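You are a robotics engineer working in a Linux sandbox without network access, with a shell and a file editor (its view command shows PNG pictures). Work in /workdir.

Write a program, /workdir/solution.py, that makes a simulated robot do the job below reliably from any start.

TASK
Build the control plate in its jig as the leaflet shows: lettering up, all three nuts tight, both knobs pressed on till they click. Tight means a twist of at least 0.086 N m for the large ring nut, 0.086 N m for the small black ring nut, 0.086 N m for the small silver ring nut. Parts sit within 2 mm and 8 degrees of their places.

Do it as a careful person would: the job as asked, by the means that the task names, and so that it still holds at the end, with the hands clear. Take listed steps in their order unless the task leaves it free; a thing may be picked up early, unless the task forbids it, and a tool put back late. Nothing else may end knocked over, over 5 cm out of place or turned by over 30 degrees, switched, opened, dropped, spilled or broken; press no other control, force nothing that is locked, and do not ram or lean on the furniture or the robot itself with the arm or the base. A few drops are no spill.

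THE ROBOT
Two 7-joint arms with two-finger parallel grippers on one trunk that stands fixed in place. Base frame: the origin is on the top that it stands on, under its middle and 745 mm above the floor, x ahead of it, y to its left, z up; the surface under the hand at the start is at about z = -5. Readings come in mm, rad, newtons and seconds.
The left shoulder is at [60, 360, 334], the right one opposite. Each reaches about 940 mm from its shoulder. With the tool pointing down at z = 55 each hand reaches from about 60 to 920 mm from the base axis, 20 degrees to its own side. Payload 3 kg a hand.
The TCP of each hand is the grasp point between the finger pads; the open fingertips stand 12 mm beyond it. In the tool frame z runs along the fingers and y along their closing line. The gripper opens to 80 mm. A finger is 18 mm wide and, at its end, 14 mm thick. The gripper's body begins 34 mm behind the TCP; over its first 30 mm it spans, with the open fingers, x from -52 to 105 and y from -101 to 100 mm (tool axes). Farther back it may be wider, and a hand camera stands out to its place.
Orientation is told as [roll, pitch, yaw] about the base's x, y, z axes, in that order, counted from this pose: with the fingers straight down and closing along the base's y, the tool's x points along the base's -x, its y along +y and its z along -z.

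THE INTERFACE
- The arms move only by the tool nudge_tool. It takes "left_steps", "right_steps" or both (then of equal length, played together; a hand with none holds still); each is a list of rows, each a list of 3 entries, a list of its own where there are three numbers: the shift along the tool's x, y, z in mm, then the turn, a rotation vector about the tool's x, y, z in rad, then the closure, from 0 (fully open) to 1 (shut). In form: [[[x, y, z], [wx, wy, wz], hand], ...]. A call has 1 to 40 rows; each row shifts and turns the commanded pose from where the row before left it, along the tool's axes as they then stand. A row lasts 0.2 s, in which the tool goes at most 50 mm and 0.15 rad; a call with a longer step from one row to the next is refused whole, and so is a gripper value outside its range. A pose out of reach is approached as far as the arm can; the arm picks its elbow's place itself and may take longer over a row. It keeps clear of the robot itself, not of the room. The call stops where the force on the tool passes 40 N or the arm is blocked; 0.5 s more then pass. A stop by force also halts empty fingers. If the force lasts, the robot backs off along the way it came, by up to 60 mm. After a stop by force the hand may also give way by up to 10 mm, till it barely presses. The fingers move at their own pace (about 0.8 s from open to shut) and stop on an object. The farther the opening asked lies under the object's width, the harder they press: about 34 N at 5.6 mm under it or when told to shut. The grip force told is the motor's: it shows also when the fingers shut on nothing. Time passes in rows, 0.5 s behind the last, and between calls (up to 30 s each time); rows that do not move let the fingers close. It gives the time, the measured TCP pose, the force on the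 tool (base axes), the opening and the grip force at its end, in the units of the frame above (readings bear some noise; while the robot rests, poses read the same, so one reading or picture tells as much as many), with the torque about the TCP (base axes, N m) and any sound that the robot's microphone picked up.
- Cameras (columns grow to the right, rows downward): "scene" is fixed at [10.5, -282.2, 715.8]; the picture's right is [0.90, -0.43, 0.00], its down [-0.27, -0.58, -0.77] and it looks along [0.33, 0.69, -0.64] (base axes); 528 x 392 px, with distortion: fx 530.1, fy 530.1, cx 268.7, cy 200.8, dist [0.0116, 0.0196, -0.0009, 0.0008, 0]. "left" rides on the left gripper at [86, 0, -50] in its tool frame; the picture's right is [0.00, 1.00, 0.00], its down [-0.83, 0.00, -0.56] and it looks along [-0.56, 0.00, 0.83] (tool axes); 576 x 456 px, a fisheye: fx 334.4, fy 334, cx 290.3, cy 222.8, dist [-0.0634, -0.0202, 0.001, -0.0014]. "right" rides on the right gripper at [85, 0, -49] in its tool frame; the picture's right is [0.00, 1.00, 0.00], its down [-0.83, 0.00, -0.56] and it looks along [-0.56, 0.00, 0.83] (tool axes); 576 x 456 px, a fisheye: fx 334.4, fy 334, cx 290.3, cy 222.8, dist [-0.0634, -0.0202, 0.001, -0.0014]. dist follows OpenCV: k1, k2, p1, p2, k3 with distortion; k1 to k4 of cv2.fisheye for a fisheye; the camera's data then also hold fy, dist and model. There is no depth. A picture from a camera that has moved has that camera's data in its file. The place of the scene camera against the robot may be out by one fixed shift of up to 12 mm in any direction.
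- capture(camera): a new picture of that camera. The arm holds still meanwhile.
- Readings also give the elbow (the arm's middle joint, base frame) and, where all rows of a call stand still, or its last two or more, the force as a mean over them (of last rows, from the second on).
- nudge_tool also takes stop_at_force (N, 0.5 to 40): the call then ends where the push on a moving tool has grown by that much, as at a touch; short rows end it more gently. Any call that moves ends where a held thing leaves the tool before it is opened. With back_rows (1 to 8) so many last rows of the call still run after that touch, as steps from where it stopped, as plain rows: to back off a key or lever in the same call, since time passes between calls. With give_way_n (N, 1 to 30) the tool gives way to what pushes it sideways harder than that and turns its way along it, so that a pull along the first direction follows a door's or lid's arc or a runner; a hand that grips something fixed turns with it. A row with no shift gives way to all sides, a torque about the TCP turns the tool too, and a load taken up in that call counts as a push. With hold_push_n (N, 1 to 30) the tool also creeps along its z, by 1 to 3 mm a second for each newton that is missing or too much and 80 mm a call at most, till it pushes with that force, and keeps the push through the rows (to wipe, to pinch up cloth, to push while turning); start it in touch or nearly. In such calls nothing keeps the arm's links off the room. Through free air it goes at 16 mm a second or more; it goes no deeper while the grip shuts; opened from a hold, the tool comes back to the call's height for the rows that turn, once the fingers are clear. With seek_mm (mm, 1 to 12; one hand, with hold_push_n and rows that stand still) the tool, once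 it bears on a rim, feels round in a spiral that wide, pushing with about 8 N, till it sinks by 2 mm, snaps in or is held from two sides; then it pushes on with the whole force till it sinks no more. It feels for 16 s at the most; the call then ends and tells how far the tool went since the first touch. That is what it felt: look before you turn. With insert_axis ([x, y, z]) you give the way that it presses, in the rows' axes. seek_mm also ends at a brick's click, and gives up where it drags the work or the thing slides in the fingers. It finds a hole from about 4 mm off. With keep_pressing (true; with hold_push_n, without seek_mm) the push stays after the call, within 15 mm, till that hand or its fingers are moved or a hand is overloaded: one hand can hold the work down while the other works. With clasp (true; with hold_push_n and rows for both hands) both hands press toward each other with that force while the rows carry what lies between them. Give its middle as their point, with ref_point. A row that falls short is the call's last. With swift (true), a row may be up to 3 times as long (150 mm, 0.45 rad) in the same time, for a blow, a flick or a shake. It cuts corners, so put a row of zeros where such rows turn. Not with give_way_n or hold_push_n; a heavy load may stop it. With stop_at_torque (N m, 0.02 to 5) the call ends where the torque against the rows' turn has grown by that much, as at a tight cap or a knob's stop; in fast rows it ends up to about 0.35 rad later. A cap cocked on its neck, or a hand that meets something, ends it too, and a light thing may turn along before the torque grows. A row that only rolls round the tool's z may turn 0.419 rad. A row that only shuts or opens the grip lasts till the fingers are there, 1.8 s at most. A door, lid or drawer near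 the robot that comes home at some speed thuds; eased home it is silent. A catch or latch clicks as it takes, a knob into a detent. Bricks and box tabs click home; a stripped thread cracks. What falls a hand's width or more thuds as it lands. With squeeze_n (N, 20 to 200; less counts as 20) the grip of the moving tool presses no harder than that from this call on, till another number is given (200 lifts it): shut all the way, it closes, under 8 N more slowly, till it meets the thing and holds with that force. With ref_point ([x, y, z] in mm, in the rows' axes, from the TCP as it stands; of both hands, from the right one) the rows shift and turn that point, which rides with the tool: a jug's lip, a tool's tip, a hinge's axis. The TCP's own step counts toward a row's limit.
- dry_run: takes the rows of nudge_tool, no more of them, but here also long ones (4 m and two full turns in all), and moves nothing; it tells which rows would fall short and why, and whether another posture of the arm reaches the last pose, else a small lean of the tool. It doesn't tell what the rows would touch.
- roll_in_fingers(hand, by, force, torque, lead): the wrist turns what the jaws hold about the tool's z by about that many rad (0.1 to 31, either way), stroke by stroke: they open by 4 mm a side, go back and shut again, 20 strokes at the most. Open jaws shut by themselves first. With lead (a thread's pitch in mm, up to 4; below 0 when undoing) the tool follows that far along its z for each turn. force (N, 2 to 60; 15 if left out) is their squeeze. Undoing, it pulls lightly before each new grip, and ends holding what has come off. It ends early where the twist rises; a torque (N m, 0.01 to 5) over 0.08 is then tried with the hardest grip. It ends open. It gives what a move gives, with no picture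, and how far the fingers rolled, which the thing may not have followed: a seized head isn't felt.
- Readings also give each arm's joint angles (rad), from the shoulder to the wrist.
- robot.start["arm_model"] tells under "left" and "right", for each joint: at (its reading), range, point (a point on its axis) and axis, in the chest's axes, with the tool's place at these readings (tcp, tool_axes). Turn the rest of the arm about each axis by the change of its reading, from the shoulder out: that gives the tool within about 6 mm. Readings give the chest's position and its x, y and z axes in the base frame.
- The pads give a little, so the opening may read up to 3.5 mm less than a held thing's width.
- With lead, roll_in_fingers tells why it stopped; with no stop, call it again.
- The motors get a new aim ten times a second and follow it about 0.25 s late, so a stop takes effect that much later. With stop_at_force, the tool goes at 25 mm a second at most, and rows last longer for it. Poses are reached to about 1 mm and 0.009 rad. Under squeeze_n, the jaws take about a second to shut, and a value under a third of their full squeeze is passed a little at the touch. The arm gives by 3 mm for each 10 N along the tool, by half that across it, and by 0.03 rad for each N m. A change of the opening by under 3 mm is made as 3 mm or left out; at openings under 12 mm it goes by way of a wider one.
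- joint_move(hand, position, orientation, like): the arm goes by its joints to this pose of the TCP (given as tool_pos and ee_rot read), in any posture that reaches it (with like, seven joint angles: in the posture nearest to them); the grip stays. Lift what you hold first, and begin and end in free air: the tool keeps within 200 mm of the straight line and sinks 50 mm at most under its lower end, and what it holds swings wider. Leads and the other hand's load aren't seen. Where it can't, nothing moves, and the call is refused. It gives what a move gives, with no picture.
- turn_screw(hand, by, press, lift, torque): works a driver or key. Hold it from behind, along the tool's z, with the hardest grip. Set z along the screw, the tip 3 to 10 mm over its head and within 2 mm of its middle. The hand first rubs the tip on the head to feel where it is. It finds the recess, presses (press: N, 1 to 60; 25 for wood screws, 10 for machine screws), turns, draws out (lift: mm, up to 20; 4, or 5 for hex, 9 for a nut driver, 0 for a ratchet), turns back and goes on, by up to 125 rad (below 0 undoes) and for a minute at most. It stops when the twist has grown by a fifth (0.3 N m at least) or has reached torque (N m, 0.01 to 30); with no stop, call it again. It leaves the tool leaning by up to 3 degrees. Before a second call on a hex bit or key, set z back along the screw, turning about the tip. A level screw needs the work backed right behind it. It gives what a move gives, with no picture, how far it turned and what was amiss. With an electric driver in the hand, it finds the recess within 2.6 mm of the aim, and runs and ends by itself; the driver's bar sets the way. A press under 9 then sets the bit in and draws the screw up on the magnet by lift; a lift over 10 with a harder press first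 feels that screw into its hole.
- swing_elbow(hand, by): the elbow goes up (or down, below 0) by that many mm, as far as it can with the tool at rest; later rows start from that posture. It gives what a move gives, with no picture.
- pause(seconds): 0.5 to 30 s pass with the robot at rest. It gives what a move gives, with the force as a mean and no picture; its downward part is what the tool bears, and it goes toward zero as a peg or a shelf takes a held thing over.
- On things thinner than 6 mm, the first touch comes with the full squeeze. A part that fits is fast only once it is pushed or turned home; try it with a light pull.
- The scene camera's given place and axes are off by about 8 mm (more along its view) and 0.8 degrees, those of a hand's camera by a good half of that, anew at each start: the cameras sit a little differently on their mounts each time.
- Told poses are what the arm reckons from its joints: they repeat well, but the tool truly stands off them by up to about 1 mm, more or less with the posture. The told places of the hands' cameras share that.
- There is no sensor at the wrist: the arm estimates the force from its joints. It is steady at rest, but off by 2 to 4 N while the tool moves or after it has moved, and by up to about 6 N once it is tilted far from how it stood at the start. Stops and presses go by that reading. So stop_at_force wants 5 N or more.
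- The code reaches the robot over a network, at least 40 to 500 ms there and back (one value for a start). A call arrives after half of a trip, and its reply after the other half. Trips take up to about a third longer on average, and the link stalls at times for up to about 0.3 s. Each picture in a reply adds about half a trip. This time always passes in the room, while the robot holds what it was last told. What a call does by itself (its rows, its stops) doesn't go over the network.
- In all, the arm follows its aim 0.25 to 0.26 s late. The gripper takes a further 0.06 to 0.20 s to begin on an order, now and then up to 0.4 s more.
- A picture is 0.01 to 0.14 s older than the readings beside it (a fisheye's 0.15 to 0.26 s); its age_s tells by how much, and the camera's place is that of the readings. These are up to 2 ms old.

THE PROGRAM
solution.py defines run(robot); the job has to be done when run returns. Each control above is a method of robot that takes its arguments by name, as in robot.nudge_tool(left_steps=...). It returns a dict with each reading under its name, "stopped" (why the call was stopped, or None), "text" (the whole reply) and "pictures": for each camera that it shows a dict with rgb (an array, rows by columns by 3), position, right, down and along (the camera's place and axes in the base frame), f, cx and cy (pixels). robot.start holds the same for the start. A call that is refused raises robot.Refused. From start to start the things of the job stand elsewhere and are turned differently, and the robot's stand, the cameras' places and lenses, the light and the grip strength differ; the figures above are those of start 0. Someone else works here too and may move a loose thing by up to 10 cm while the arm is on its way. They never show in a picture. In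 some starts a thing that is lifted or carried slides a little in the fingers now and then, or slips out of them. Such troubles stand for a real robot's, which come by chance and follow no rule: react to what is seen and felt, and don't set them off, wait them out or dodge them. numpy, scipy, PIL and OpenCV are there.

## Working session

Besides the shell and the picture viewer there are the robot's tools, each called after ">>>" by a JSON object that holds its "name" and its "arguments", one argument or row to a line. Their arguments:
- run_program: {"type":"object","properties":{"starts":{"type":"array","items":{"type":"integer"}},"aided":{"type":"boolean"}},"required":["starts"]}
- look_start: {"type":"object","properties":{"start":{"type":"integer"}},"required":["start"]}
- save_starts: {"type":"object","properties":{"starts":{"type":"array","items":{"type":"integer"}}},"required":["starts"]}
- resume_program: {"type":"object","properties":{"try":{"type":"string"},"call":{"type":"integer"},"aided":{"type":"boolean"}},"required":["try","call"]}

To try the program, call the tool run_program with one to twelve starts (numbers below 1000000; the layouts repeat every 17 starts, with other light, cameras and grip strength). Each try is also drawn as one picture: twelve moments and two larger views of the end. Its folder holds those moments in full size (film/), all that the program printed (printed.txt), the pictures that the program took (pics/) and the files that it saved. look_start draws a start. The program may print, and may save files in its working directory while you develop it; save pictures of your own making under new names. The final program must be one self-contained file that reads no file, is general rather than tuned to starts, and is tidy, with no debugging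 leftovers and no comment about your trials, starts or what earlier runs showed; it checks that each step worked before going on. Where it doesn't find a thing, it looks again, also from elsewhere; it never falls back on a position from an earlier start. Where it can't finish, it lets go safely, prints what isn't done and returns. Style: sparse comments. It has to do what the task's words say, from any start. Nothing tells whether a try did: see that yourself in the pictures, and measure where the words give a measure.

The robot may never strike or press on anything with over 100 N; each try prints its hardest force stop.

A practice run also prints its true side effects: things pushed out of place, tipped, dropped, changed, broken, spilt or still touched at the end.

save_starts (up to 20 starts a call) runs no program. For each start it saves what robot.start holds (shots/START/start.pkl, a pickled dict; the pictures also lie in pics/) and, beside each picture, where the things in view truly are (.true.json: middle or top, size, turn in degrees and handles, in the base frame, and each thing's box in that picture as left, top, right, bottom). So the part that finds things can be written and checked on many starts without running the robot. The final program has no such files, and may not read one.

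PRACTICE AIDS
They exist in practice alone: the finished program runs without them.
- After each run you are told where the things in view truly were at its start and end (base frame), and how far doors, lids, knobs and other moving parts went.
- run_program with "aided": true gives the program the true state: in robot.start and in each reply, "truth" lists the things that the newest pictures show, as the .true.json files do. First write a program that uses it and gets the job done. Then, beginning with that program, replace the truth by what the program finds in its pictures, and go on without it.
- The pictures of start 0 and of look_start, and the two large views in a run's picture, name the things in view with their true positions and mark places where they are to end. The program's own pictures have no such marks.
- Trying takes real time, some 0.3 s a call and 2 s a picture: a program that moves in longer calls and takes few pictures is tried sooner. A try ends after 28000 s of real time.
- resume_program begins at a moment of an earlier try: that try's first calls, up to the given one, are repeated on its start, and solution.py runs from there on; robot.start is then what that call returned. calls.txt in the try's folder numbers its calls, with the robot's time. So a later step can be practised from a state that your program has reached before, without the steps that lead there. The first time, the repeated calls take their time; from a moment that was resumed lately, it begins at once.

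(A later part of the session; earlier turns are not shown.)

```bash
cd /workdir && cat src/p7.py; cat dev/spy.py; cat d.sh lg.sh
```

```text
# ---------------------------------------------------------------- the job

OVERVIEWS = [Pose([400, 330, 340], downward(0, 0.6)), Pose([330, 170, 340], downward(0, 0.4)),
             Pose([330, 380, 340], downward(-0.8, 0.2))]
TWISTS, THREAD = (0.12, 0.105, 0.095), 0.75


def aimed(target, yaw, lean, distance):
    """The tool pose at which the camera sees a point from that far, clear of the fingers."""
    R = downward(yaw, lean)
    return Pose(target - R @ (distance * np.array([-0.43, 0, 0.903]) + [86, 0, -50]), R)


class Job(Bench):
    def __init__(self, robot):
        super().__init__()
        self.robot, self.arm = robot, Arm(robot, self.room)
        self.eye = Eye(robot, self.arm)

    def look_at(self, target, distance, lean, opening=60, unlike=None):
        """A picture of a point from a handy side; with unlike, from another side than that view."""
        options = []
        for yaw, other, extra in product(ANY_WAY[::2], (-0.15, 0.1, 0.35, 0.6, 0.85), (0, 35, 90)):
            pose = aimed(target, yaw, other, distance + extra)
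            if self.room.clear(hand_points(opening), [pose], 13) and pose.p[2] > self.jig.p[2] + 62:
                alike = 0 if unlike is None else 8 * max(0, pose.R[:, 1] @ unlike.tool.R[:, 1])
                options.append((self.room.effort(pose) + 6 * abs(other - lean) + extra / 10 + alike, pose))
        for cost, pose in sorted(options, key=first)[:6]:
            with suppress(OutOfReach):
                self.arm.visit(pose, opening=opening)
                return self.eye.look()
        raise OutOfReach("there is no view of %s" % target.round())

    def park_right_arm(self):
        start = told_pose(self.robot.start, "right")
        high, aside = Pose([*start.p[:2], 420], start.R), Pose([480, -380, 420], start.R)
        self.robot.nudge_tool(right_steps=rows_between(start, high, 0, 40) + rows_between(high, aside, 0, 40))

    def survey(self):
        """Finds the jig and the leaflet, and learns how the camera sits on the hand."""
        self.park_right_arm()
        leftmost = (ball_centres(self.arm.q[None])[0, :, 1] + RADII).max()
        self.room.add("wall", Pose(), [-900, max(525, leftmost + 18), -100], [900, 2000, 1500])
        for pose in OVERVIEWS:
            self.arm.visit(pose)
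            wide = self.eye.look()
            jig, score = self.spot_jig(wide)
            if score > 0.6:
                break
        else:
            raise Trouble("the jig is not in sight")
        self.set_jig(jig.raised(10))
        self.set_leaflet(jig @ Pose([0, 110, -BOARD_DROP]))
        views = [self.look_at(jig([0, 0, JIG_TOP]), 175, 0.6, 40)]
        views.append(self.look_at(jig([0, 0, JIG_TOP]), 160, 0.35, 14, views[0]))
        self.eye.find_pads(views + [wide])
        jig = self.spot_jig(wide)[0]
        jigs = [fit(view, JIG, jig, LEVEL, (), (12, 8, 5, 3))[0] for view in views]
        if min(self.eye.calibrate(views + [wide], jigs)) < 0.5:
            raise Trouble("the hand camera's place on its mount could not be measured")
        self.set_jig(fit(views[1], JIG, jigs[1], LEVEL)[0])
        self.set_leaflet(self.spot_leaflet(wide)[0])
        for part in self.parts:
            self.set_part(part, part.home and self.jig @ part.home)
        for part in self.parts:
            if part.pose is None:
                self.search(part, wide)

    def wide_views(self, near):
        if near is not None:
            with suppress(OutOfReach):
                view = self.look_at(near, 230, 0.35, 80)
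                yield view
                yield self.look_at(near, 230, 0.1, 80, view)
        for pose in OVERVIEWS:
            with suppress(OutOfReach):
                self.arm.visit(pose, opening=80)
                yield self.eye.look()

    def search(self, part, *views):
        """Looks for a part from afar, then from close by wherever it may be."""
        near, radius = (self.jig.p, 600) if part.last_seen is None else (part.last_seen, 120)
        tried = []
        for view in chain(views, self.wide_views(part.last_seen)):
            guesses = []
            for strength, place in self.leads(view, part, near, radius, 3 if part.kind in ("pot", "plate") else 10):
                pose, score = self.recognise(view, part, place)
                guesses.append((score + 0.4 * strength, pose(part.shape.middle)))
            for _, middle in sorted(guesses, key=first, reverse=True)[:2]:
                before = [close for point, close in tried if norm(point - middle) < 15]
                if len(before) < 2:
                    with suppress(OutOfReach):
                        close = self.look_at(middle, 120 + part.shape.radius, -0.15, 60, *before)
                        tried.append((middle, close))
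                        if self.identify(close, part, middle):
                            return
            radius *= 1.5
        raise Lost("the %s is nowhere to be seen" % part.name)

    def identify(self, view, part, near):
        for _, place in self.leads(view, part, near, 15, 1) + [(0, self.on_ground(near))]:
            pose, score = self.recognise(view, part, place)
            if self.believable(view, part, pose, score):
                self.set_part(part, pose)
                return True
        return False

    @staticmethod
    def believable(view, part, pose, score):
        return score > (0.35 if part.name == "cream knob" else 0.5) and shows_colour(view, part.shape, pose, part.colour)

    def follow(self, view, part, pose, spread, reach=5.0):
        """Measures a part that should be close to a pose; None if it is not there."""
        span = np.arange(-reach, reach + 0.1, 0.5)
        pose = scan(view, part.shape, [pose], grid(span, span, [0]), 1.5)[0][1]
        pose, score = fit(view, part.shape, pose, np.multiply(spread, [1] * 5 + [not part.round]),
                          self.others(part) + [(JIG, self.jig)])
        return pose if self.believable(view, part, pose, score) else None

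    def refit_jig(self, view, *held):
        jig, score = fit(view, JIG, self.jig, LEVEL, self.others() + list(held), (8, 5, 3, 2))
        if score < 0.4:
            raise Trouble("the jig is not where it was")
        return jig

    def arrival(self, part, transfer, tool):
        """The hand's poses at the end of a transfer."""
        last = self.jig @ transfer.goal @ tool
        stroke = Planner(self.room, self.jig, part).stroke(last)[0] if transfer.final and part.kind == "nut" else 0
        return [last.raised(transfer.height)] + [last @ Pose(R=rz(a)) for a in np.arange(0, stroke + 0.01, 3 * STROKE_STEP)]

    def pick(self, part, transfer):
        """Takes a part; returns the hand's pose in its frame."""
        arm, planned, grip = self.arm, part.pose, transfer.grip
        self.set_part(part, None)
        arrival = self.arrival(part, transfer, grip.tool)
        loaded = np.vstack([hand_points(grip.width), grip.tool.inv(part.shape.hull)])
        way = arm.low_way(planned.raised(LIFT) @ grip.tool, arrival, loaded, 0)
        self.set_part(part, planned)
        arm.visit(planned @ grip.clear, planned @ grip.tool, *(way and way + arrival), opening=grip.width + GAP)
        pose = self.follow(self.eye.look(), part, planned, RESTING)
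        part.last_seen = planned.p
        self.set_part(part, None)
        if pose is None:
            raise Trouble("the %s is not where it was" % part.name)
        self.set_part(part, pose)
        arm.line(pose @ grip.clear)
        grasp = pose @ grip.tool
        if not arm.reaches(grasp):
            raise OutOfReach("the %s is out of reach that way" % part.name)
        self.set_part(part, None)
        spare = self.room.distance(grasp(grid([-9, 9], [-10, 10], [12]))).min()
        if spare < 1.6:
            touched = arm.feel(grasp @ Pose([0, 0, 3.5]))
            if touched and arm.pose.p[2] < grasp.p[2] + 2:
                arm.nudge(rows_between(arm.aim, arm.aim.raised(0.3), arm.closure, 1))
        else:
            arm.feel(grasp)
        if norm(arm.pose.p - grasp.p) > 4:
            arm.line(pose @ grip.clear)
            raise OutOfReach("the fingers met something beside the %s" % part.name)
        arm.jaws(0, 25)
        arm.load = grip.tool.inv(part.shape.hull)
        if abs(arm.opening - grip.width + 0.5) > 3:
            self.let_go(grip.width + GAP)
            arm.line(pose @ grip.clear)
            raise Trouble("the grip on the %s is not as planned" % part.name)
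        tool = pose.inv @ arm.pose
        tool = tool @ Pose([0, tool.inv(grip.tool.p)[1], 0])
        arm.line(arm.aim.raised(LIFT))
        return tool

    def let_go(self, opening):
        self.arm.jaws(min(opening, 80))
        self.arm.load = np.zeros((0, 3))

    def in_hand(self, view, part, tool):
        """Measures the hand's pose in the frame of the part that it holds."""
        twirl = 0 if part.round else 0.01
        fits = [fit(view, part.shape, view.tool @ tool.inv, [.5, .5, .3, .002, .002, twirl])]
        pad = view.tool @ Pose([0, 0, 6])
        starts = [pad @ Pose(R=ry(a)) @ pad.inv @ view.tool @ tool.inv for a in np.arange(-0.6, 0.61, 0.1)]
        shifts = grid(np.r_[-7:7.1:0.7], [0], np.r_[-4:8.1:0.7]) @ view.tool.R.T
        for _, start in scan(view, part.shape, starts, shifts, 2)[:3]:
            pose, score = fit(view, part.shape, start, [2, .5, 2, .003, .1, .003], axes=view.tool.R)
            fits.append((pose, score - 0.07))
        pose, score = max(fits, key=second)
        if score < 0.4:
            raise Trouble("the %s does not sit in the fingers as it should" % part.name)
        return pose.inv @ view.tool

    def put(self, part, transfer, tool):
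        """Sets the held part down, looking anew before each try."""
        arm, goal, height = self.arm, transfer.goal, transfer.height
        arm.bring(*self.arrival(part, transfer, tool))
        slack = {"nut": 7.0, "knob": 4.0}.get(part.kind, 2.2) if transfer.final else 4.0
        for attempt in range(4):
            view = self.eye.look()
            if abs(arm.opening - transfer.grip.width + 0.5) > 3:
                raise Trouble("the %s has slipped" % part.name)
            tool = self.in_hand(view, part, tool)
            jig = self.refit_jig(view, (part.shape, view.tool @ tool.inv)) if transfer.final else self.jig
            target = jig @ goal @ tool
            arm.line(target.raised(height - 2), 0.3)
            if not arm.reaches(target):
                raise OutOfReach("the place of the %s is out of reach that way" % part.name)
            arm.feel(target.raised(-3), 6)
            if attempt and arm.pose.p[2] - target.p[2] > slack:
                arm.nudge(arm.still(3), hold_push_n=8, seek_mm=2, insert_axis=(-arm.pose.R[2]).tolist())
            if arm.pose.p[2] - target.p[2] < slack:
                return jig, tool
            arm.line(target.raised(height))
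        raise Trouble("the %s does not go into its place" % part.name)

    def carry(self, part):
        """One transfer of a part; tells whether that brought it to its seat."""
        arm, transfer = self.arm, self.plan(part)
        if transfer is None:
            raise Lost("the hand cannot get at the %s" % part.name)
        doubtful = part.pose @ transfer.grip.tool
        try:
            tool = self.pick(part, transfer)
            doubtful = self.jig @ transfer.goal @ transfer.grip.tool
            jig, tool = self.put(part, transfer, tool)
        except OutOfReach:
            part.barred.append(doubtful)
            raise
        if transfer.final and part.kind == "nut":
            self.screw_on(part, jig, tool)
        pose = arm.pose @ tool.inv
        part.last_seen = pose.p
        self.let_go(transfer.grip.width + GAP)
        arm.line(arm.aim @ transfer.grip.tool.inv @ transfer.grip.clear)
        self.set_part(part, self.follow(self.eye.look(), part, pose, [2, 2, 1, .01, .01, .05], 1.5))
        if part.pose is None:
            raise Trouble("the %s did not stay where it was put" % part.name)
        return transfer.final

    def screw_on(self, nut, jig, tool):
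        """Starts the held nut on its thread under a light push, then rolls it down till it is tight."""
        arm = self.arm
        stroke = Planner(self.room, jig, nut).stroke(arm.aim)[0]
        rows = [[[0, 0, 0], [0, 0, 0.2], 1.0]] * int(stroke / 0.2)
        arm.nudge(rows, hold_push_n=4, ref_point=(tool.inv.p * [1, 1, 0]).tolist())
        rolled = stroke
        for twist, by in [(TWISTS[0], 14)] * 3 + [(twist, 1.5) for twist in TWISTS]:
            reply = arm.note(self.robot.roll_in_fingers(hand="left", by=by, force=15, torque=twist, lead=THREAD))
            arm.closure = float(1 - arm.opening / 80)
            rolled += reply["fingers rolled"]
            if reply["stopped"]:
                return
        raise Trouble("the %s does not get tight" % nut.name)

    def press(self, knob):
        """Presses a knob home with the shut fingertips."""
        arm, top = self.arm, knob.pose([0, 0, knob.shape.high[2] + 12])
        pose = min((Pose(top, downward(yaw)) for yaw in ANY_WAY), key=lambda p: self.room.effort(p) + norm(p.R - arm.aim.R))
        arm.visit(pose.raised(8), pose, opening=0)
        arm.feel(pose.raised(-3))
        arm.nudge(arm.still(8), hold_push_n=30)
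        arm.line(pose.raised(8))
        if "snap" not in arm.sounds:
            raise Trouble("the %s did not click" % knob.name)

    def build(self, part):
        self.arm.sounds = ""
        for _ in range(8):
            try:
                if part.pose is None:
                    self.search(part)
                if self.carry(part):
                    if part.kind == "knob":
                        self.press(part)
                    return
            except Lost:
                raise
            except Trouble as why:
                print("Trying again: %s." % why)
                self.recover(part)
        raise Trouble("the %s could not be fitted" % part.name)

    def recover(self, part):
        """Frees the hand after a mishap; what it still holds is set down by touch on a free place."""
        arm = self.arm
        if not len(arm.load):
            return
        arm.jaws(0, 25)
        if arm.opening > 2:
            places = [self.jig @ part.home] if part.kind == "plate" else [
                self.jig @ goal for _, goal in Planner(self.room, self.jig, part).spots(part.rest(ry(PI / 2)), False)[::12]]
            held = arm.aim(arm.load)
            foot = np.r_[(held.min(0) + held.max(0))[:2] / 2, min(held[:, 2].min(), arm.aim.p[2] - 12)]
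            place = min(places, key=lambda pose: self.room.effort(arm.aim.moved(pose.p - foot)) + norm(pose.p - foot) / 50)
            arm.line(arm.aim.raised(15))
            arm.bring(Pose(arm.aim.p + place.p - foot, arm.aim.R))
            arm.feel(arm.aim.raised(-40))
        part.last_seen = self.on_ground(arm.pose.p)
        self.let_go(arm.opening + GAP)
        arm.line(arm.aim @ Pose([0, 0, -25]))


def run(robot):
    job = Job(robot)
    left = list(job.parts)
    try:
        job.survey()
        while left:
            job.build(left[0])
            left.pop(0)
    except (Trouble, robot.Refused) as why:
        print("Stopped: %s. Not fitted: %s." % (why, ", ".join(part.name for part in left)))
    with suppress(Trouble, robot.Refused):
        job.arm.visit(OVERVIEWS[0])

import pickle, time
np.set_printoptions(precision=3,suppress=True,linewidth=200)
class Spy:
    def __init__(s,robot):
        s.r=robot; s.start=robot.start; s.Refused=robot.Refused; s.n=0; s.f=open('log.txt','w'); s.last=robot.start; s.meta={0:s.slim(robot.start)}; s.T={}
        s.tr(robot.start); s.t0=time.time()
    def slim(s,r): return {k:v for k,v in r.items() if k.startswith('left_') or k in('truth','time_s')}
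    def tr(s,r):
        for t in r.get('truth') or []: s.T[t['name']]=t
    def log(s,*a): builtins.print(*a,file=s.f,flush=True)
    def __getattr__(s,name):
        def call(**k):
            d={a:(np.round(b,3).tolist() if a not in('hand','camera') and not isinstance(b,bool) else b) for a,b in k.items() if not a.endswith('steps') and a!='hand'}
            for a in k:
                if a.endswith('steps'): d[a[0]]=(len(k[a]),np.sum([r[0] for r in k[a]],0).round(1).tolist(),np.sum([r[1] for r in k[a]],0).round(3).tolist(),round(k[a][-1][2],2))
            try: r=getattr(s.r,name)(**k)
            except s.r.Refused as e:
                s.log('   REFUSED',name,d,e,'from',s.last['left_joint angles']); raise
            s.n+=1; s.tr(r)
            if name=='dry_run':
                if 'short' in r['text']: s.log(s.n,'dry',d,r['text'])
            elif name=='capture':
                s.meta[s.n]=dict(s.slim(s.last),truth=r.get('truth')); s.log(s.n,'capture',d)
                pickle.dump(dict(s.meta[s.n],pictures=r['pictures']),open('c%03d.pkl'%s.n,'wb'))
            else:
                s.last=r
                extra=[l for l in r['text'].split('\n') if not l.startswith(('left_','right_','chest','time_s','left joints allow','right joints allow'))]
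                s.log(s.n,name,d,'->t',r['time_s'],'p',r['left_tool_pos'],r['left_ee_rot'],'F',r['left_ft_force'],'T',r['left_ft_torque'][2],'w',r['left_opening'],r['left_finger_force'],'q',np.round(r['left_joint angles'],2).tolist(),*extra)
            return r
        return call
TN={'toggle switch':'toggle switch','blue pot':'blue volume pot','green pot':'green tone pot','plate':'brass control plate','large nut':'large ring nut','black nut':'small black ring nut','silver nut':'small silver ring nut','black knob':'black dome knob','cream knob':'cream dome knob'}
def true_jig(T):
    j=T['alloy jig']; return Pose([*j['centre'][:2],j['foot_top_z'][0]],rz(np.radians(j['yaw'])))
def true_foot(T):
    l=T['control plate leaflet']; return Pose([*l['centre'][:2],l['foot_top_z'][0]],rz(np.radians(l['yaw'])))@Pose([0,-97,0])
def true_pose(T,part):
    t=T[TN[part.name]]; P=Pose([*t['centre'][:2],t['foot_top_z'][0]],rz(np.radians(t['yaw'])))
    return P@Pose([0,3.2,0]) if part.kind=='pot' else P

import builtins
def pd(A,B): d=A.inv@B; return np.r_[d.p,np.degrees(rotvec(d.R))].round(1).tolist()
def desc(P):
    R=P.R; lean=np.degrees(np.arctan2(R[2,0],-R[2,2])); yaw=np.degrees(np.arctan2(-R[0,1],R[1,1])); return '(%.0f %.0f %.0f y%.0f l%.0f)'%(*P.p,yaw,lean)
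SPY=[None]; JOB=[None]; EV=[]
def L(*a): SPY[0].log('   ##',*a)
def print(*a): builtins.print('[%d]'%SPY[0].n,*a); L('PRINT',*a)
def pk(P): return None if P is None else (P.p,P.R)
def hook(cls,name,after):
    f=getattr(cls,name); static=isinstance(cls.__dict__.get(name),staticmethod)
    def g(*a,**k):
        r=f(*a,**k); after(r,*a); return r
    setattr(cls,name,staticmethod(g) if static else g)
def tr(part):
    t=SPY[0].T.get(TN[part.name]); return '' if t is None else 'TRUE %s y%s t%s %s'%(t['centre'],t['yaw'],t['tilt'],t['foot_top_z'])
def state(job):
    if job.jig is not None: pickle.dump(dict(cal=[pk(m) for m in (job.eye.told_mount,job.eye.mount,job.jig,job.foot)],parts=[pk(p.pose) for p in job.parts]),open('s%03d.pkl'%SPY[0].n,'wb'))
def _look(v,eye): v.n=SPY[0].n
hook(Eye,'look',_look)
def _cal(r,eye,views,jigs):
    L('cal',np.round(r,2),(eye.mount.p-eye.told_mount.p).round(1),rotvec(eye.mount.R@eye.told_mount.R.T)); pickle.dump([pk(m) for m in (eye.told_mount,eye.mount,fit(views[1],JIG,jigs[1],LEVEL)[0])],open('cal.pkl','wb'))
hook(Eye,'calibrate',_cal)
def _plan(t,job,part):
    state(job); L('PLAN',part.name,*([None] if t is None else ['cost %.1f w %.1f'%(t.cost,t.grip.width),t.grip.tool.p.round(),desc(part.pose@t.grip.tool),desc(job.jig@t.goal@t.grip.tool),t.final,t.goal.p.round()]))
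hook(Bench,'plan',_plan)
_fit=fit; FITS=[]
def fit(view,shape,pose,spread,*a,**k):
    P,s=_fit(view,shape,pose,spread,*a,**k); FITS.append(round(s,2)); return P,s
def _bel(r,view,part,pose,score):
    L('seen' if r else 'NOTSEEN',part.name,'c%d'%view.n,round(score,2),pose.p.round(1),'yaw %.1f tilt %.1f'%(np.degrees(pose.yaw),np.degrees(pose.tilt)),tr(part)); EV.append(('seen',view.n,part.name,pk(pose),score,r))
hook(Job,'believable',_bel)
def _ih(r,job,view,part,tool): L('in hand',part.name,pd(tool,r),FITS[-4:],tr(part)); EV.append(('hand',view.n,part.name,pk(tool),pk(r)))
hook(Job,'in_hand',_ih)
hook(Job,'refit_jig',lambda r,job,*a: L('jig',pd(job.jig,r),FITS[-1]))
hook(Job,'put',lambda r,job,part,t,tool: L('put',part.name,pd(r[0]@t.goal,job.arm.pose@r[1].inv)))
hook(Job,'build',lambda r,job,part: (L('BUILT',part.name,tr(part)),state(job)))
hook(Job,'__init__',lambda r,job,robot: JOB.__setitem__(0,job))
_run=run
def run(robot):
    SPY[0]=Spy(robot)
    try: _run(SPY[0])
    finally: pickle.dump(EV,open('ev.pkl','wb'))
    JOB[0].eye.look(); print('real %.0f s'%(time.time()-SPY[0].t0))
cd /workdir; cat src/p?.py dev/spy.py $1 > solution.py; python3 -m py_compile solution.py
sed -E "s/'like': \[[^]]*\],? ?//; s/'orientation': \[[^]]*\]//; s/'position': //; s/nudge_tool/N/; s/joint_move/J/; s/'stop_at_force'/sf/; s/stopped in row ([0-9]+) \(left hand\): the force on the tool changed by as much as was asked.*/TOUCH \1/; s/, /,/g" /workdir/runs/$1/log.txt | grep -v "capture"
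```

```bash
cd /workdir && sh lg.sh 023_start5 | cut -c1-300 | sed -n '30,200p' | grep -v "^[0-9]* N {sf: 15" | head -120; cat dev/off.py dev/mont.py
```

```text
   ## in hand toggle switch [0.1,0.0,0.2,0.2,-0.0,-0.1] [0.75,0.3,0.4,0.29] TRUE [236.0,433.0,61.0] y-82.0 t0 [34.0,87.0]
   ## jig [-0.3,0.6,0.1,-0.0,-0.0,0.1] 0.96
57 N {sf: 6,'l': (15,[-14.0,-0.0,9.7],[0.003,0.0,-0.001],1.0)} ->t 110.1 p [239.5,430.9,57.8] [-0.005,0.962,-0.655] F [1.3,0.9,-1.0] T -0.06 w 10.4 22.6 q [0.19,0.23,-0.16,2.82,-0.55,1.02,-0.1] TOUCH 15
   ## put toggle switch [-0.1,0.1,-0.2,-0.2,0.1,0.3]
58 N {'squeeze_n': 200,'l': (2,[0,0,0],[0,0,0],0.7)} ->t 111.4 p [239.4,430.9,57.7] [-0.005,0.962,-0.655] F [1.4,1.1,-1.4] T -0.07 w 24.3 0.0 q [0.19,0.23,-0.16,2.82,-0.55,1.02,-0.1]
   ## seen toggle switch c61 0.68 [236.2 433.2  19.2] yaw -81.4 tilt 0.6 TRUE [236.0,433.0,45.0] y-82.0 t0 [19.0,71.0]
   ## BUILT toggle switch TRUE [236.0,433.0,45.0] y-82.0 t0 [19.0,71.0]
   ## PLAN blue pot cost 4.6 w 17.6 [-0.  1. 28.] (320 275 37 y-26 l-10) (243 381 47 y-173 l-10) True [ 0.  0. 10.]
64 N {'squeeze_n': 200,'l': (2,[0,0,0],[0,0,0],0.62)} ->t 127.5 p [256.4,417.6,114.1] [-0.005,0.962,-0.656] F [1.4,-0.5,-1.4] T -0.17 w 30.4 0.1 q [0.22,0.04,-0.12,2.81,-0.48,1.22,-0.17]
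65 J {[416.543,395.212,118.288],} ->t 129.7 p [416.5,395.5,118.7] [0.534,0.19,-0.496] F [1.9,1.6,-1.0] T -0.15 w 30.4 0.0 q [-0.37,-0.05,0.4,2.8,-1.13,0.6,0.5]
66 J {[314.84,277.762,102.168],} ->t 132.4 p [314.6,277.8,102.2] [-0.002,-0.175,-0.456] F [1.9,0.2,1.7] T -0.03 w 30.4 0.1 q [-1.52,-0.14,1.51,2.85,-2.13,-0.26,1.71]
67 dry {'l': (3,[5.0,0.0,29.1],[-0.001,0.0,-0.0],0.62)} left hand would fall short: row 1,2,3 (row 1: the arm would meet the robot's body; short by 9.0 mm and 0.0 rad; another posture of the arm reaches the last pose)
   ## PRINT Trying again: a straight move is out of reach.
   ## PLAN blue pot cost 6.2 w 17.6 [ 0.  0. 28.] (321 275 37 y-26 l0) (242 381 47 y-173 l0) True [ 0.  0. 10.]
68 J {[273.289,300.466,105.157],} ->t 147.8 p [273.4,300.8,105.0] [-0.209,0.047,-0.286] F [3.0,0.9,1.1] T -0.18 w 30.4 0.0 q [1.01,0.26,-1.16,2.79,-2.29,-0.55,1.92]
69 J {[321.416,274.538,100.792],} ->t 149.2 p [321.2,274.2,100.9] [0.0,0.004,-0.457] F [1.5,0.6,-0.9] T -0.1 w 30.4 0.1 q [1.37,0.4,-1.26,2.66,-2.3,-0.52,2.04]
   ## seen blue pot c72 0.76 [322.3 273.    9.3] yaw 63.5 tilt 0.1 TRUE [324.0,271.0,31.0] y63.0 t0 [9.0,53.0]
76 N {sf: 7,'l': (31,[0.1,0.1,36.2],[0.0,-0.0,-0.0],0.62)} ->t 160.1 p [322.2,272.9,36.3] [0.0,0.002,-0.464] F [2.5,1.3,-0.4] T -0.06 w 30.4 0.0 q [0.91,0.44,-0.83,2.7,-1.93,-0.34,1.62]
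77 N {'squeeze_n': 25,'l': (2,[0,0,0],[0,0,0],1.0)} ->t 161.8 p [322.2,272.8,36.3] [0.0,0.002,-0.464] F [2.8,1.1,0.1] T -0.07 w 17.1 23.0 q [0.91,0.44,-0.83,2.7,-1.93,-0.34,1.62]
   ## in hand blue pot [-0.3,0.0,0.1,-0.0,-0.1,0.1] [0.78,0.8,0.8,0.57] TRUE [239.0,380.0,56.0] y-83.0 t0 [34.0,79.0]
   ## jig [-0.2,0.3,0.3,0.0,0.0,-0.1] 0.88
100 N {sf: 6,'l': (15,[-0.1,-0.0,16.8],[0.001,-0.0,-0.001],1.0)} ->t 185.7 p [242.2,381.6,46.3] [-0.002,0.0,-3.025] F [0.4,-1.2,0.4] T -0.07 w 17.1 22.9 q [-0.08,0.2,-0.24,2.86,-2.68,-0.1,-0.65] TOUCH 15
   ## put blue pot [-0.4,0.0,0.3,-0.0,0.1,-0.2]
101 N {'squeeze_n': 200,'l': (2,[0,0,0],[0,0,0],0.62)} ->t 187.0 p [242.2,381.5,46.2] [-0.002,0.0,-3.025] F [0.6,-1.2,0.1] T -0.06 w 31.0 0.1 q [-0.08,0.2,-0.24,2.86,-2.68,-0.1,-0.65]
   ## seen blue pot c104 0.73 [242.2 380.9  19. ] yaw -83.2 tilt 0.4 TRUE [239.0,381.0,41.0] y-83.0 t0 [19.0,63.0]
   ## BUILT blue pot TRUE [239.0,381.0,41.0] y-83.0 t0 [19.0,63.0]
   ## PLAN green pot cost -0.3 w 7.8 [ 6.  0. 36.] (379 566 10 y-1 l0) (287 118 24 y-23 l0) False [249. -19.   9.]
109 N {'squeeze_n': 200,'l': (2,[0,0,0],[0,0,0],0.74)} ->t 202.9 p [271.5,384.6,101.0] [-0.001,0.0,-3.025] F [3.1,-0.7,-0.9] T -0.03 w 21.1 0.0 q [0.88,0.1,-1.09,2.77,-2.87,-0.34,-0.35]
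110 J {[374.934,482.666,119.859],} ->t 205.7 p [357.9,375.8,106.2] [0.256,0.009,-1.843] F [0.7,0.1,-1.1] T 0.02 w 21.1 0.0 q [0.52,0.02,-0.97,2.88,-1.86,-0.19,-0.41] stops so far: 1 stopped (left hand): the arm was blocked (arm near the robot's body); the commanded pose is now the measured one
   ## PRINT Trying again: the arm was stopped or lost its load.
   ## PLAN green pot cost -0.3 w 7.8 [ 6.  0. 36.] (379 566 10 y-1 l0) (287 118 24 y-23 l0) False [249. -19.   9.]
111 J {[371.189,492.922,127.651],} ->t 215.6 p [370.6,492.7,127.4] [0.339,0.041,-1.483] F [1.3,-0.4,-1.0] T -0.16 w 21.1 0.1 q [0.3,-0.04,-1.08,2.84,-1.74,-0.15,-0.5] stops so far: 1
112 J {[378.581,566.189,100.786],} ->t 218.9 p [378.0,566.0,100.8] [0.0,0.003,-0.007] F [1.9,-0.2,-0.3] T -0.2 w 21.1 0.0 q [-0.56,0.04,-0.02,2.79,-0.0,0.32,-0.58] stops so far: 1
   ## NOTSEEN green pot c115 0.47 [342.8 566.9   3.7] yaw 129.3 tilt 90.0 TRUE [364.0,561.0,3.0] y166.0 t90 [-5.0,12.0]
   ## PRINT Trying again: the green pot is not where it was.
118 N {'squeeze_n': 200,'l': (2,[0,0,0],[0,0,0],0.0)} ->t 230.2 p [378.7,566.5,100.3] [0.002,0.003,-0.007] F [0.4,0.6,-0.6] T -0.04 w 80.0 0.1 q [-0.55,0.04,-0.02,2.79,-0.0,0.32,-0.58] stops so far: 1
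119 J {[378.915,545.559,156.752],} ->t 231.8 p [379.3,546.0,157.4] [0.002,0.349,-0.523] F [2.1,-2.2,-0.5] T -0.05 w 80.0 0.0 q [-0.65,-0.1,0.22,2.68,-0.37,0.8,-0.67] stops so far: 1
121 N {'squeeze_n': 200,'l': (2,[0,0,0],[0,0,0],0.25)} ->t 236.6 p [379.0,545.8,156.6] [0.001,0.349,-0.522] F [2.2,-2.0,-0.6] T -0.06 w 60.0 0.0 q [-0.65,-0.1,0.22,2.68,-0.37,0.8,-0.66] stops so far: 1
122 J {[373.484,560.692,101.996],} ->t 239.9 p [373.6,560.5,101.8] [-0.003,-0.15,-0.523] F [-0.6,-0.1,-1.1] T -0.1 w 60.0 0.0 q [-2.1,-0.52,1.69,2.73,1.27,0.67,-2.04] stops so far: 1
   ## seen green pot c125 0.57 [341.1 567.6   6.4] yaw 88.0 tilt 90.0 TRUE [364.0,561.0,3.0] y166.0 t90 [-5.0,12.0]
   ## PLAN green pot cost -1.5 w 17.6 [-0.  6. 22.] (363 567 12 y-2 l0) (274 123 28 y5 l0) False [259. -22.  13.]
128 N {'squeeze_n': 200,'l': (2,[0,0,0],[0,0,0],0.62)} ->t 256.5 p [373.4,560.8,102.2] [0.005,-0.148,-0.526] F [0.7,1.5,-0.5] T -0.18 w 31.0 0.0 q [-2.09,-0.51,1.69,2.74,1.27,0.65,-2.05] stops so far: 1
129 J {[363.079,566.853,100.787],} ->t 258.3 p [363.4,566.8,101.3] [-0.001,0.0,-0.033] F [2.2,-0.4,-1.4] T -0.12 w 31.0 0.1 q [-2.06,-0.66,1.7,2.72,1.18,0.72,-1.44] stops so far: 1
   ## seen green pot c132 0.51 [342.4 566.3   4.9] yaw 89.2 tilt 90.0 TRUE [364.0,561.0,3.0] y166.0 t90 [-5.0,12.0]
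136 N {sf: 7,'l': (19,[-0.1,-0.1,22.4],[-0.001,0.0,-0.002],0.62)} ->t 268.8 p [364.4,566.1,10.3] [-0.002,0.0,-0.009] F [2.0,0.5,0.6] T -0.12 w 31.0 0.1 q [-2.43,-0.79,2.15,2.61,1.53,0.64,-1.63] stops so far: 1
137 N {'squeeze_n': 25,'l': (2,[0,0,0],[0,0,0],1.0)} ->t 270.3 p [364.3,566.2,10.2] [-0.002,0.0,-0.009] F [1.9,0.6,0.6] T -0.11 w 22.9 22.6 q [-2.43,-0.79,2.15,2.61,1.53,0.64,-1.63] stops so far: 1
138 N {'squeeze_n': 200,'l': (2,[0,0,0],[0,0,0],0.62)} ->t 271.6 p [364.3,566.2,10.1] [-0.002,0.0,-0.009] F [1.9,0.5,0.7] T -0.11 w 30.9 0.1 q [-2.43,-0.79,2.15,2.61,1.53,0.64,-1.63] stops so far: 1
   ## PRINT Trying again: the grip on the green pot is not as planned.
143 N {'squeeze_n': 200,'l': (2,[0,0,0],[0,0,0],0.0)} ->t 279.8 p [364.3,565.6,101.6] [-0.001,0.0,-0.017] F [2.4,1.6,-1.8] T 0.05 w 79.8 0.0 q [-2.06,-0.64,1.7,2.73,1.17,0.7,-1.41] stops so far: 1
144 J {[377.423,546.638,158.97],} ->t 282.0 p [378.0,546.8,159.0] [-0.004,0.347,-0.527] F [1.8,-0.6,-0.5] T -0.16 w 79.8 0.1 q [-1.72,-0.43,1.37,2.68,0.2,0.78,-1.1] stops so far: 1
146 N {'squeeze_n': 200,'l': (2,[0,0,0],[0,0,0],0.25)} ->t 286.6 p [377.9,546.8,158.9] [-0.004,0.347,-0.525] F [1.7,-0.5,-0.8] T -0.16 w 59.8 0.1 q [-1.72,-0.43,1.37,2.68,0.2,0.78,-1.1] stops so far: 1
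147 J {[372.802,564.264,101.996],} ->t 289.0 p [372.7,564.2,101.9] [-0.002,-0.147,-0.52] F [0.1,-0.6,0.8] T -0.19 w 59.8 0.0 q [-2.12,-0.5,1.7,2.73,1.25,0.65,-2.04] stops so far: 1
   ## seen green pot c150 0.59 [340.2 570.8   6.9] yaw 91.0 tilt 90.0 TRUE [364.0,565.0,3.0] y172.0 t90 [-5.0,12.0]
   ## PLAN green pot cost -1.5 w 17.6 [-0.  6. 22.] (362 571 13 y1 l0) (274 123 28 y8 l0) False [260. -22.  13.]
153 N {'squeeze_n': 200,'l': (2,[0,0,0],[0,0,0],0.62)} ->t 305.3 p [372.5,564.2,101.2] [-0.002,-0.153,-0.522] F [1.5,-1.5,0.0] T -0.1 w 30.7 0.1 q [-2.12,-0.49,1.7,2.73,1.25,0.64,-2.05] stops so far: 1
154 J {[362.222,571.231,100.789],} ->t 307.2 p [362.4,570.9,100.6] [-0.004,0.0,0.018] F [2.9,-0.1,-1.0] T 0.02 w 30.7 0.0 q [-2.09,-0.65,1.71,2.72,1.17,0.71,-1.39] stops so far: 1
   ## seen green pot c157 0.51 [341.8 568.5   4.9] yaw 92.8 tilt 90.0 TRUE [364.0,565.0,3.0] y172.0 t90 [-5.0,12.0]
161 N {sf: 7,'l': (20,[0.1,0.1,22.8],[-0.001,-0.001,-0.001],0.62)} ->t 318.0 p [363.6,569.8,12.2] [-0.002,0.0,0.047] F [1.6,-0.5,-1.5] T -0.18 w 30.7 0.1 q [-2.43,-0.79,2.14,2.6,1.52,0.64,-1.58] stops so far: 1
162 N {'squeeze_n': 25,'l': (2,[0,0,0],[0,0,0],1.0)} ->t 319.5 p [363.6,569.7,12.1] [-0.002,0.0,0.047] F [1.8,-0.4,-1.6] T -0.18 w 22.7 22.5 q [-2.43,-0.79,2.14,2.6,1.52,0.64,-1.58] stops so far: 1
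163 N {'squeeze_n': 200,'l': (2,[0,0,0],[0,0,0],0.62)} ->t 320.8 p [363.6,569.7,12.1] [-0.002,0.0,0.047] F [1.6,-0.6,-1.6] T -0.18 w 30.7 0.2 q [-2.43,-0.79,2.14,2.6,1.52,0.64,-1.58] stops so far: 1
   ## PRINT Trying again: the grip on the green pot is not as planned.
168 N {'squeeze_n': 200,'l': (2,[0,0,0],[0,0,0],0.0)} ->t 329.4 p [363.9,569.6,101.8] [-0.002,0.0,0.047] F [0.4,0.6,-0.9] T -0.15 w 79.5 0.1 q [-2.08,-0.63,1.7,2.72,1.16,0.7,-1.35] stops so far: 1
169 J {[376.551,549.873,159.472],} ->t 331.7 p [376.5,549.8,159.8] [-0.003,0.351,-0.522] F [0.2,-1.0,-1.1] T -0.05 w 79.5 0.1 q [-1.73,-0.42,1.37,2.68,0.18,0.78,-1.09] stops so far: 1
171 N {'squeeze_n': 200,'l': (2,[0,0,0],[0,0,0],0.25)} ->t 336.7 p [376.4,550.0,159.6] [-0.003,0.351,-0.522] F [0.5,-0.6,-1.2] T -0.07 w 59.5 0.1 q [-1.73,-0.42,1.37,2.68,0.18,0.78,-1.09] stops so far: 1
172 J {[352.314,557.191,114.504],} ->t 339.9 p [352.2,557.1,114.7] [-0.033,-0.145,-1.738] F [2.3,0.5,-3.0] T -0.12 w 59.5 0.1 q [-0.75,-0.05,0.14,2.79,0.17,0.53,-2.5] stops so far: 1
173 J {[355.969,563.707,101.996],} ->t 341.3 p [356.2,563.9,102.0] [0.004,-0.154,-2.096] F [1.9,0.4,1.3] T 0.04 w 59.5 0.1 q [-0.74,0.02,0.13,2.76,0.14,0.51,-2.83] stops so far: 1
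   ## NOTSEEN green pot c176 0.45 [354.4 581.   -5.3] yaw -12.5 tilt 0.0 TRUE [364.0,568.0,3.0] y173.0 t90 [-5.0,12.0]
   ## seen green pot c176 0.75 [342.1 571.6   4.1] yaw 176.9 tilt 90.0 TRUE [364.0,568.0,3.0] y173.0 t90 [-5.0,12.0]
   ## PLAN green pot cost -0.2 w 7.8 [-6.  0. 36.] (378 574 10 y4 l0) (288 119 24 y-19 l0) False [250. -20.   9.]
179 N {'squeeze_n': 200,'l': (2,[0,0,0],[0,0,0],0.74)} ->t 360.3 p [355.8,563.2,102.2] [-0.007,-0.147,-2.091] F [0.2,1.5,-1.5] T 0.0 w 20.5 0.0 q [-0.74,0.01,0.13,2.76,0.12,0.5,-2.81] stops so far: 1
180 J {[329.88,573.564,103.307],} ->t 363.3 p [330.2,573.3,103.1] [-0.077,-0.026,-0.763] F [2.3,0.6,-1.1] T -0.17 w 20.5 0.1 q [-0.75,-0.04,0.09,2.85,0.1,0.4,-1.52] stops so far: 1
181 J {[377.974,574.211,100.79],} ->t 365.6 p [378.2,574.2,101.1] [0.0,0.005,0.071] F [0.9,-0.8,-0.4] T -0.15 w 20.5 0.1 q [-0.7,0.04,0.1,2.77,-0.02,0.33,-0.5] stops so far: 1
   ## seen green pot c184 0.64 [341.2 571.8   4.4] yaw 173.9 tilt 90.0 TRUE [364.0,568.0,3.0] y173.0 t90 [-5.0,12.0]
186 N {sf: 7,'l': (19,[0.8,0.1,22.7],[0.0,0.001,0.003],0.74)} ->t 375.1 p [378.2,574.2,10.2] [0.001,-0.002,0.069] F [0.6,-0.2,-0.4] T -0.1 w 20.5 0.1 q [-0.63,0.38,0.01,2.71,-0.12,0.05,-0.43] stops so far: 1
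187 N {'squeeze_n': 25,'l': (2,[0,0,0],[0,0,0],1.0)} ->t 376.8 p [378.0,574.2,10.0] [0.001,-0.002,0.069] F [0.5,-0.4,-0.3] T -0.1 w 6.6 34.6 q [-0.63,0.38,0.01,2.71,-0.12,0.04,-0.43] stops so far: 1
   ## in hand green pot [0.1,-0.2,-0.1,-0.0,-0.0,0.4] [0.69,0.7,0.7,0.68] TRUE [272.0,120.0,27.0] y-14.0 t90 [18.0,36.0]
218 N {sf: 6,'l': (10,[-0.1,0.3,10.9],[-0.0,0.001,0.002],1.0)} ->t 422.4 p [288.9,117.2,22.4] [0.002,0.002,-0.335] F [0.5,1.0,-0.8] T -0.04 w 6.4 34.2 q [0.77,0.28,-0.01,2.86,-0.22,-0.0,0.65] stops so far: 1 TOUCH 10
   ## put green pot [0.9,-0.7,0.9,0.1,0.2,0.0]
219 N {'squeeze_n': 200,'l': (2,[0,0,0],[0,0,0],0.74)} ->t 423.7 p [288.4,117.6,22.9] [0.002,0.0,-0.335] F [0.1,1.7,-0.7] T -0.16 w 20.3 0.0 q [0.77,0.28,-0.01,2.87,-0.22,-0.0,0.65] stops so far: 1
   ## seen green pot c222 0.77 [251.7 130.7  18.5] yaw -135.4 tilt 90.2 TRUE [271.0,120.0,17.0] y163.0 t90 [9.0,26.0]
   ## PLAN green pot cost 3.5 w 7.8 [-5. -0. 37.] (287 118 23 y161 l-10) (278 303 65 y-53 l80) False [78. 23. 19.]
225 J {[231.877,-73.565,168.762],} ->t 438.6 p [232.2,-73.4,168.7] [0.256,-0.089,-2.067] F [0.5,1.5,0.1] T -0.19 w 20.3 0.2 q [0.12,-0.01,1.05,2.66,-0.34,0.24,-0.56] stops so far: 1
226 J {[290.138,117.188,102.189],} ->t 441.5 p [290.0,117.3,101.9] [0.0,-0.174,2.803] F [3.6,-0.8,-0.8] T -0.26 w 20.3 0.1 q [-0.95,0.73,1.49,2.75,-1.01,0.85,-2.01] stops so far: 1
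   ## seen green pot c229 0.72 [252.2 130.1  17.4] yaw -130.8 tilt 90.2 TRUE [271.0,120.0,17.0] y163.0 t90 [9.0,26.0]
231 N {sf: 7,'l': (22,[1.0,0.1,25.9],[-0.002,0.003,-0.007],0.74)} ->t 451.1 p [286.0,118.0,21.9] [-0.002,-0.174,2.813] F [3.2,-0.3,-0.7] T -0.03 w 20.3 0.1 q [-0.62,0.78,1.07,2.68,-1.26,0.69,-1.85] stops so far: 1 TOUCH 22
232 N {'l': (1,[-0.1,-0.0,-0.3],[0.0,0.0,0.0],0.74)} ->t 452.0 p [286.0,118.0,21.9] [-0.002,-0.174,2.813] F [2.9,-0.4,-0.1] T -0.03 w 20.3 0.0 q [-0.62,0.78,1.07,2.68,-1.26,0.69,-1.85] stops so far: 1
233 N {'squeeze_n': 25,'l': (2,[0,0,0],[0,0,0],1.0)} ->t 453.9 p [286.1,118.1,22.0] [-0.002,-0.174,2.813] F [2.5,-0.4,0.1] T -0.11 w 6.6 31.0 q [-0.62,0.78,1.07,2.68,-1.26,0.69,-1.86] stops so far: 1
   ## in hand green pot [0.1,0.2,-0.1,0.2,-0.0,-0.0] [0.64,0.63,0.65,0.26] TRUE [277.0,308.0,59.0] y126.0 t0 [36.0,81.0]
258 N {sf: 6,'l': (10,[-10.8,-0.1,1.8],[0.001,-0.0,-0.001],1.0)} ->t 481.5 p [277.6,302.9,64.8] [0.0,1.399,-0.913] F [2.3,-0.7,-2.6] T -0.15 w 6.6 31.3 q [-0.03,0.69,0.52,2.35,-0.56,1.71,0.2] stops so far: 1 TOUCH 9
   ## put green pot [0.1,0.2,0.9,0.1,0.0,-0.1]
259 N {'squeeze_n': 200,'l': (2,[0,0,0],[0,0,0],0.74)} ->t 483.0 p [277.5,302.9,64.7] [0.0,1.4,-0.914] F [2.5,-0.7,-3.1] T -0.13 w 20.6 0.1 q [-0.03,0.69,0.52,2.35,-0.56,1.7,0.2] stops so far: 1
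   ## seen green pot c262 0.75 [274.8 306.7  28.1] yaw 124.8 tilt 0.1 TRUE [277.0,308.0,50.0] y126.0 t0 [28.0,72.0]
   ## PLAN green pot cost 5.5 w 17.6 [ 0.  0. 28.] (275 307 56 y35 l-0) (249 330 47 y-173 l0) True [52.  0. 10.]
265 N {'squeeze_n': 200,'l': (2,[0,0,0],[0,0,0],0.62)} ->t 499.6 p [291.8,285.8,137.4] [-0.002,1.398,-0.916] F [-0.4,0.4,-1.7] T -0.25 w 30.6 0.1 q [-0.04,0.5,0.6,2.37,-0.46,1.83,0.1] stops so far: 1
266 J {[404.394,169.665,138.792],} ->t 504.2 p [404.9,170.2,138.8] [-0.442,-0.132,0.588] F [2.3,1.2,0.8] T -0.13 w 30.6 0.0 q [-0.92,-0.04,1.63,2.69,1.98,0.03,-0.69] stops so far: 1
267 J {[274.817,306.536,100.843],} ->t 505.8 p [274.6,306.2,101.5] [-0.004,-0.003,0.611] F [2.7,-1.7,1.2] T 0.08 w 30.6 0.0 q [-1.08,0.35,1.59,2.86,2.23,-0.45,-1.16] stops so far: 1
   ## seen green pot c270 0.78 [274.5 307.3  27.9] yaw 125.9 tilt 0.1 TRUE [277.0,308.0,50.0] y126.0 t0 [28.0,72.0]
274 N {sf: 7,'l': (31,[0.0,0.3,36.2],[-0.0,0.001,0.0],0.62)} ->t 515.8 p [274.5,307.5,55.3] [0.0,-0.003,0.625] F [0.5,0.2,1.4] T -0.01 w 30.6 0.0 q [-0.46,0.26,1.02,2.91,1.93,-0.24,-0.78] stops so far: 1
import pickle,glob,sys,re,os,time
sys.path.insert(0,'/workdir/dev')
from mont import mont
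for f in sorted(glob.glob('/workdir/src/p*.py')): exec(compile(open(f).read(),f,'exec'))
np.set_printoptions(precision=3,suppress=True,linewidth=200)
def ld(run,n): return pickle.load(open(f'/workdir/runs/{run}/c{n:03d}.pkl','rb'))
def caps(run): return sorted(int(f[-7:-4]) for f in glob.glob(f'/workdir/runs/{run}/c???.pkl'))
def campose(p): return Pose(p['position'],Rotation.from_matrix(np.array([p['right'],p['down'],p['along']]).T).as_matrix())
def told_mount(run):
    M=[told_pose(d,'left').inv@campose(d['pictures']['left']) for d in (ld(run,n) for n in caps(run)[:20]) if 'left' in d['pictures']]
    return Pose(np.mean([m.p for m in M],0),Rotation.from_matrix([m.R for m in M]).mean().as_matrix()),M
def draw(view,items,crop=None,k=3,gamma=.7):
    """items: list of point arrays in camera frame"""
    uvs=[view.pixels(p) for p in items]
    if crop is None:
        a=np.vstack(uvs); lo=np.maximum(a.min(0)-15,0).astype(int); hi=np.minimum(a.max(0)+15,[576,456]).astype(int)
    else: lo,hi=np.array(crop[:2]),np.array(crop[2:])
    im=view.rgb[lo[1]:hi[1],lo[0]:hi[0],::-1]; im=(255*np.clip(im/255.,0,1)**gamma).astype('uint8')
    if k>20: k=k/max(im.shape[:2])
    im=cv2.resize(im,None,fx=k,fy=k,interpolation=cv2.INTER_CUBIC)
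    for uv,c in zip(uvs,[(255,0,255),(255,255,0),(0,0,255),(0,255,0)]*5):
        for u in (uv-lo+.5)*k-.5: cv2.circle(im,(int(round(u[0])),int(round(u[1]))),1,c,-1)
    return im
def views(run,ns):
    M,_=told_mount(run); x=pickle.load(open('/workdir/tmp/ba.pkl','rb'))[run]; m=M.moved(x[:3],x[3:6])
    out=[]
    for n in ns:
        d=ld(run,n); p=d['pictures']['left']; out.append(View(p,campose(p)@M.inv,m,d['left_opening']))
    return out
def tpose(run,name,n=3):
    t={t['name']:t for t in ld(run,n)['truth']}[name]
    return Pose([*t['centre'][:2],t['foot_top_z'][0]],rz(np.radians(t['yaw'])))
def plane(view,pose,u,v,ur,vr,k=12,gamma=.55,o=(0,0,0)):
    U=np.arange(ur[0],ur[1],1/k); V=np.arange(vr[1],vr[0],-1/k)
    P=U[None,:,None]*np.array(u)+V[:,None,None]*np.array(v)+o
    im=view.sample(view.project(pose(P)))[:,:,::-1]; im=np.ascontiguousarray((255*np.clip(im/255,0,1)**gamma).astype('uint8'))
    for a in range(int(np.ceil(ur[0]/5))*5,ur[1],5):
        cv2.putText(im,str(a),(int((a-ur[0])*k),12),0,.4,(255,255,0))
        for b in range(int(np.ceil(vr[0]/5))*5,vr[1],5): cv2.drawMarker(im,(int((a-ur[0])*k),int((vr[1]-b)*k)),(255,0,255),0,5)
    for b in range(int(np.ceil(vr[0]/5))*5,vr[1],5): cv2.putText(im,str(b),(0,int((vr[1]-b)*k)),0,.4,(255,255,0))
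    return im
_views=views
def views(run,ns):
    f=f'/workdir/runs/{run}/cal.pkl'
    if not os.path.exists(f): return _views(run,ns)
    M,m=[Pose(*a) for a in pickle.load(open(f,'rb'))[:2]]; out=[]
    for n in ns:
        d=ld(run,n); p=d['pictures']['left']; out.append(View(p,campose(p)@M.inv,m,d['left_opening']))
    return out
def jigof(run): return Pose(*pickle.load(open(f'/workdir/runs/{run}/cal.pkl','rb'))[2])
def raw(run,n,crop=(0,0,576,456),k=1,gamma=.7):
    im=list(ld(run,n)['pictures'].values())[0]['rgb'][crop[1]:crop[3],crop[0]:crop[2],::-1]
    return cv2.resize((255*(im/255.)**gamma).astype('uint8'),None,fx=k,fy=k,interpolation=cv2.INTER_CUBIC)
import sys,pickle,numpy as np,cv2
def load(f):
    if f.endswith('.png'): return cv2.imread(f)
    d=pickle.load(open(f,'rb')); return list(d['pictures'].values())[0]['rgb'][:,:,::-1].copy()
def mont(ims,cols,out='/workdir/tmp/a.png'):
    h=max(i.shape[0] for i in ims); w=max(i.shape[1] for i in ims)
    ims=[cv2.copyMakeBorder(i,0,h-i.shape[0],0,w-i.shape[1],0) for i in ims]
    while len(ims)%cols: ims.append(ims[0]*0)
    cv2.imwrite(out,np.vstack([np.hstack(ims[i:i+cols]) for i in range(0,len(ims),cols)]))
if __name__=='__main__':
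    d=sys.argv[1]; cols=int(sys.argv[2])
    mont([load(f'{d}/{n}'+('' if '.' in n else '.pkl')) for n in sys.argv[3:]],cols)
```

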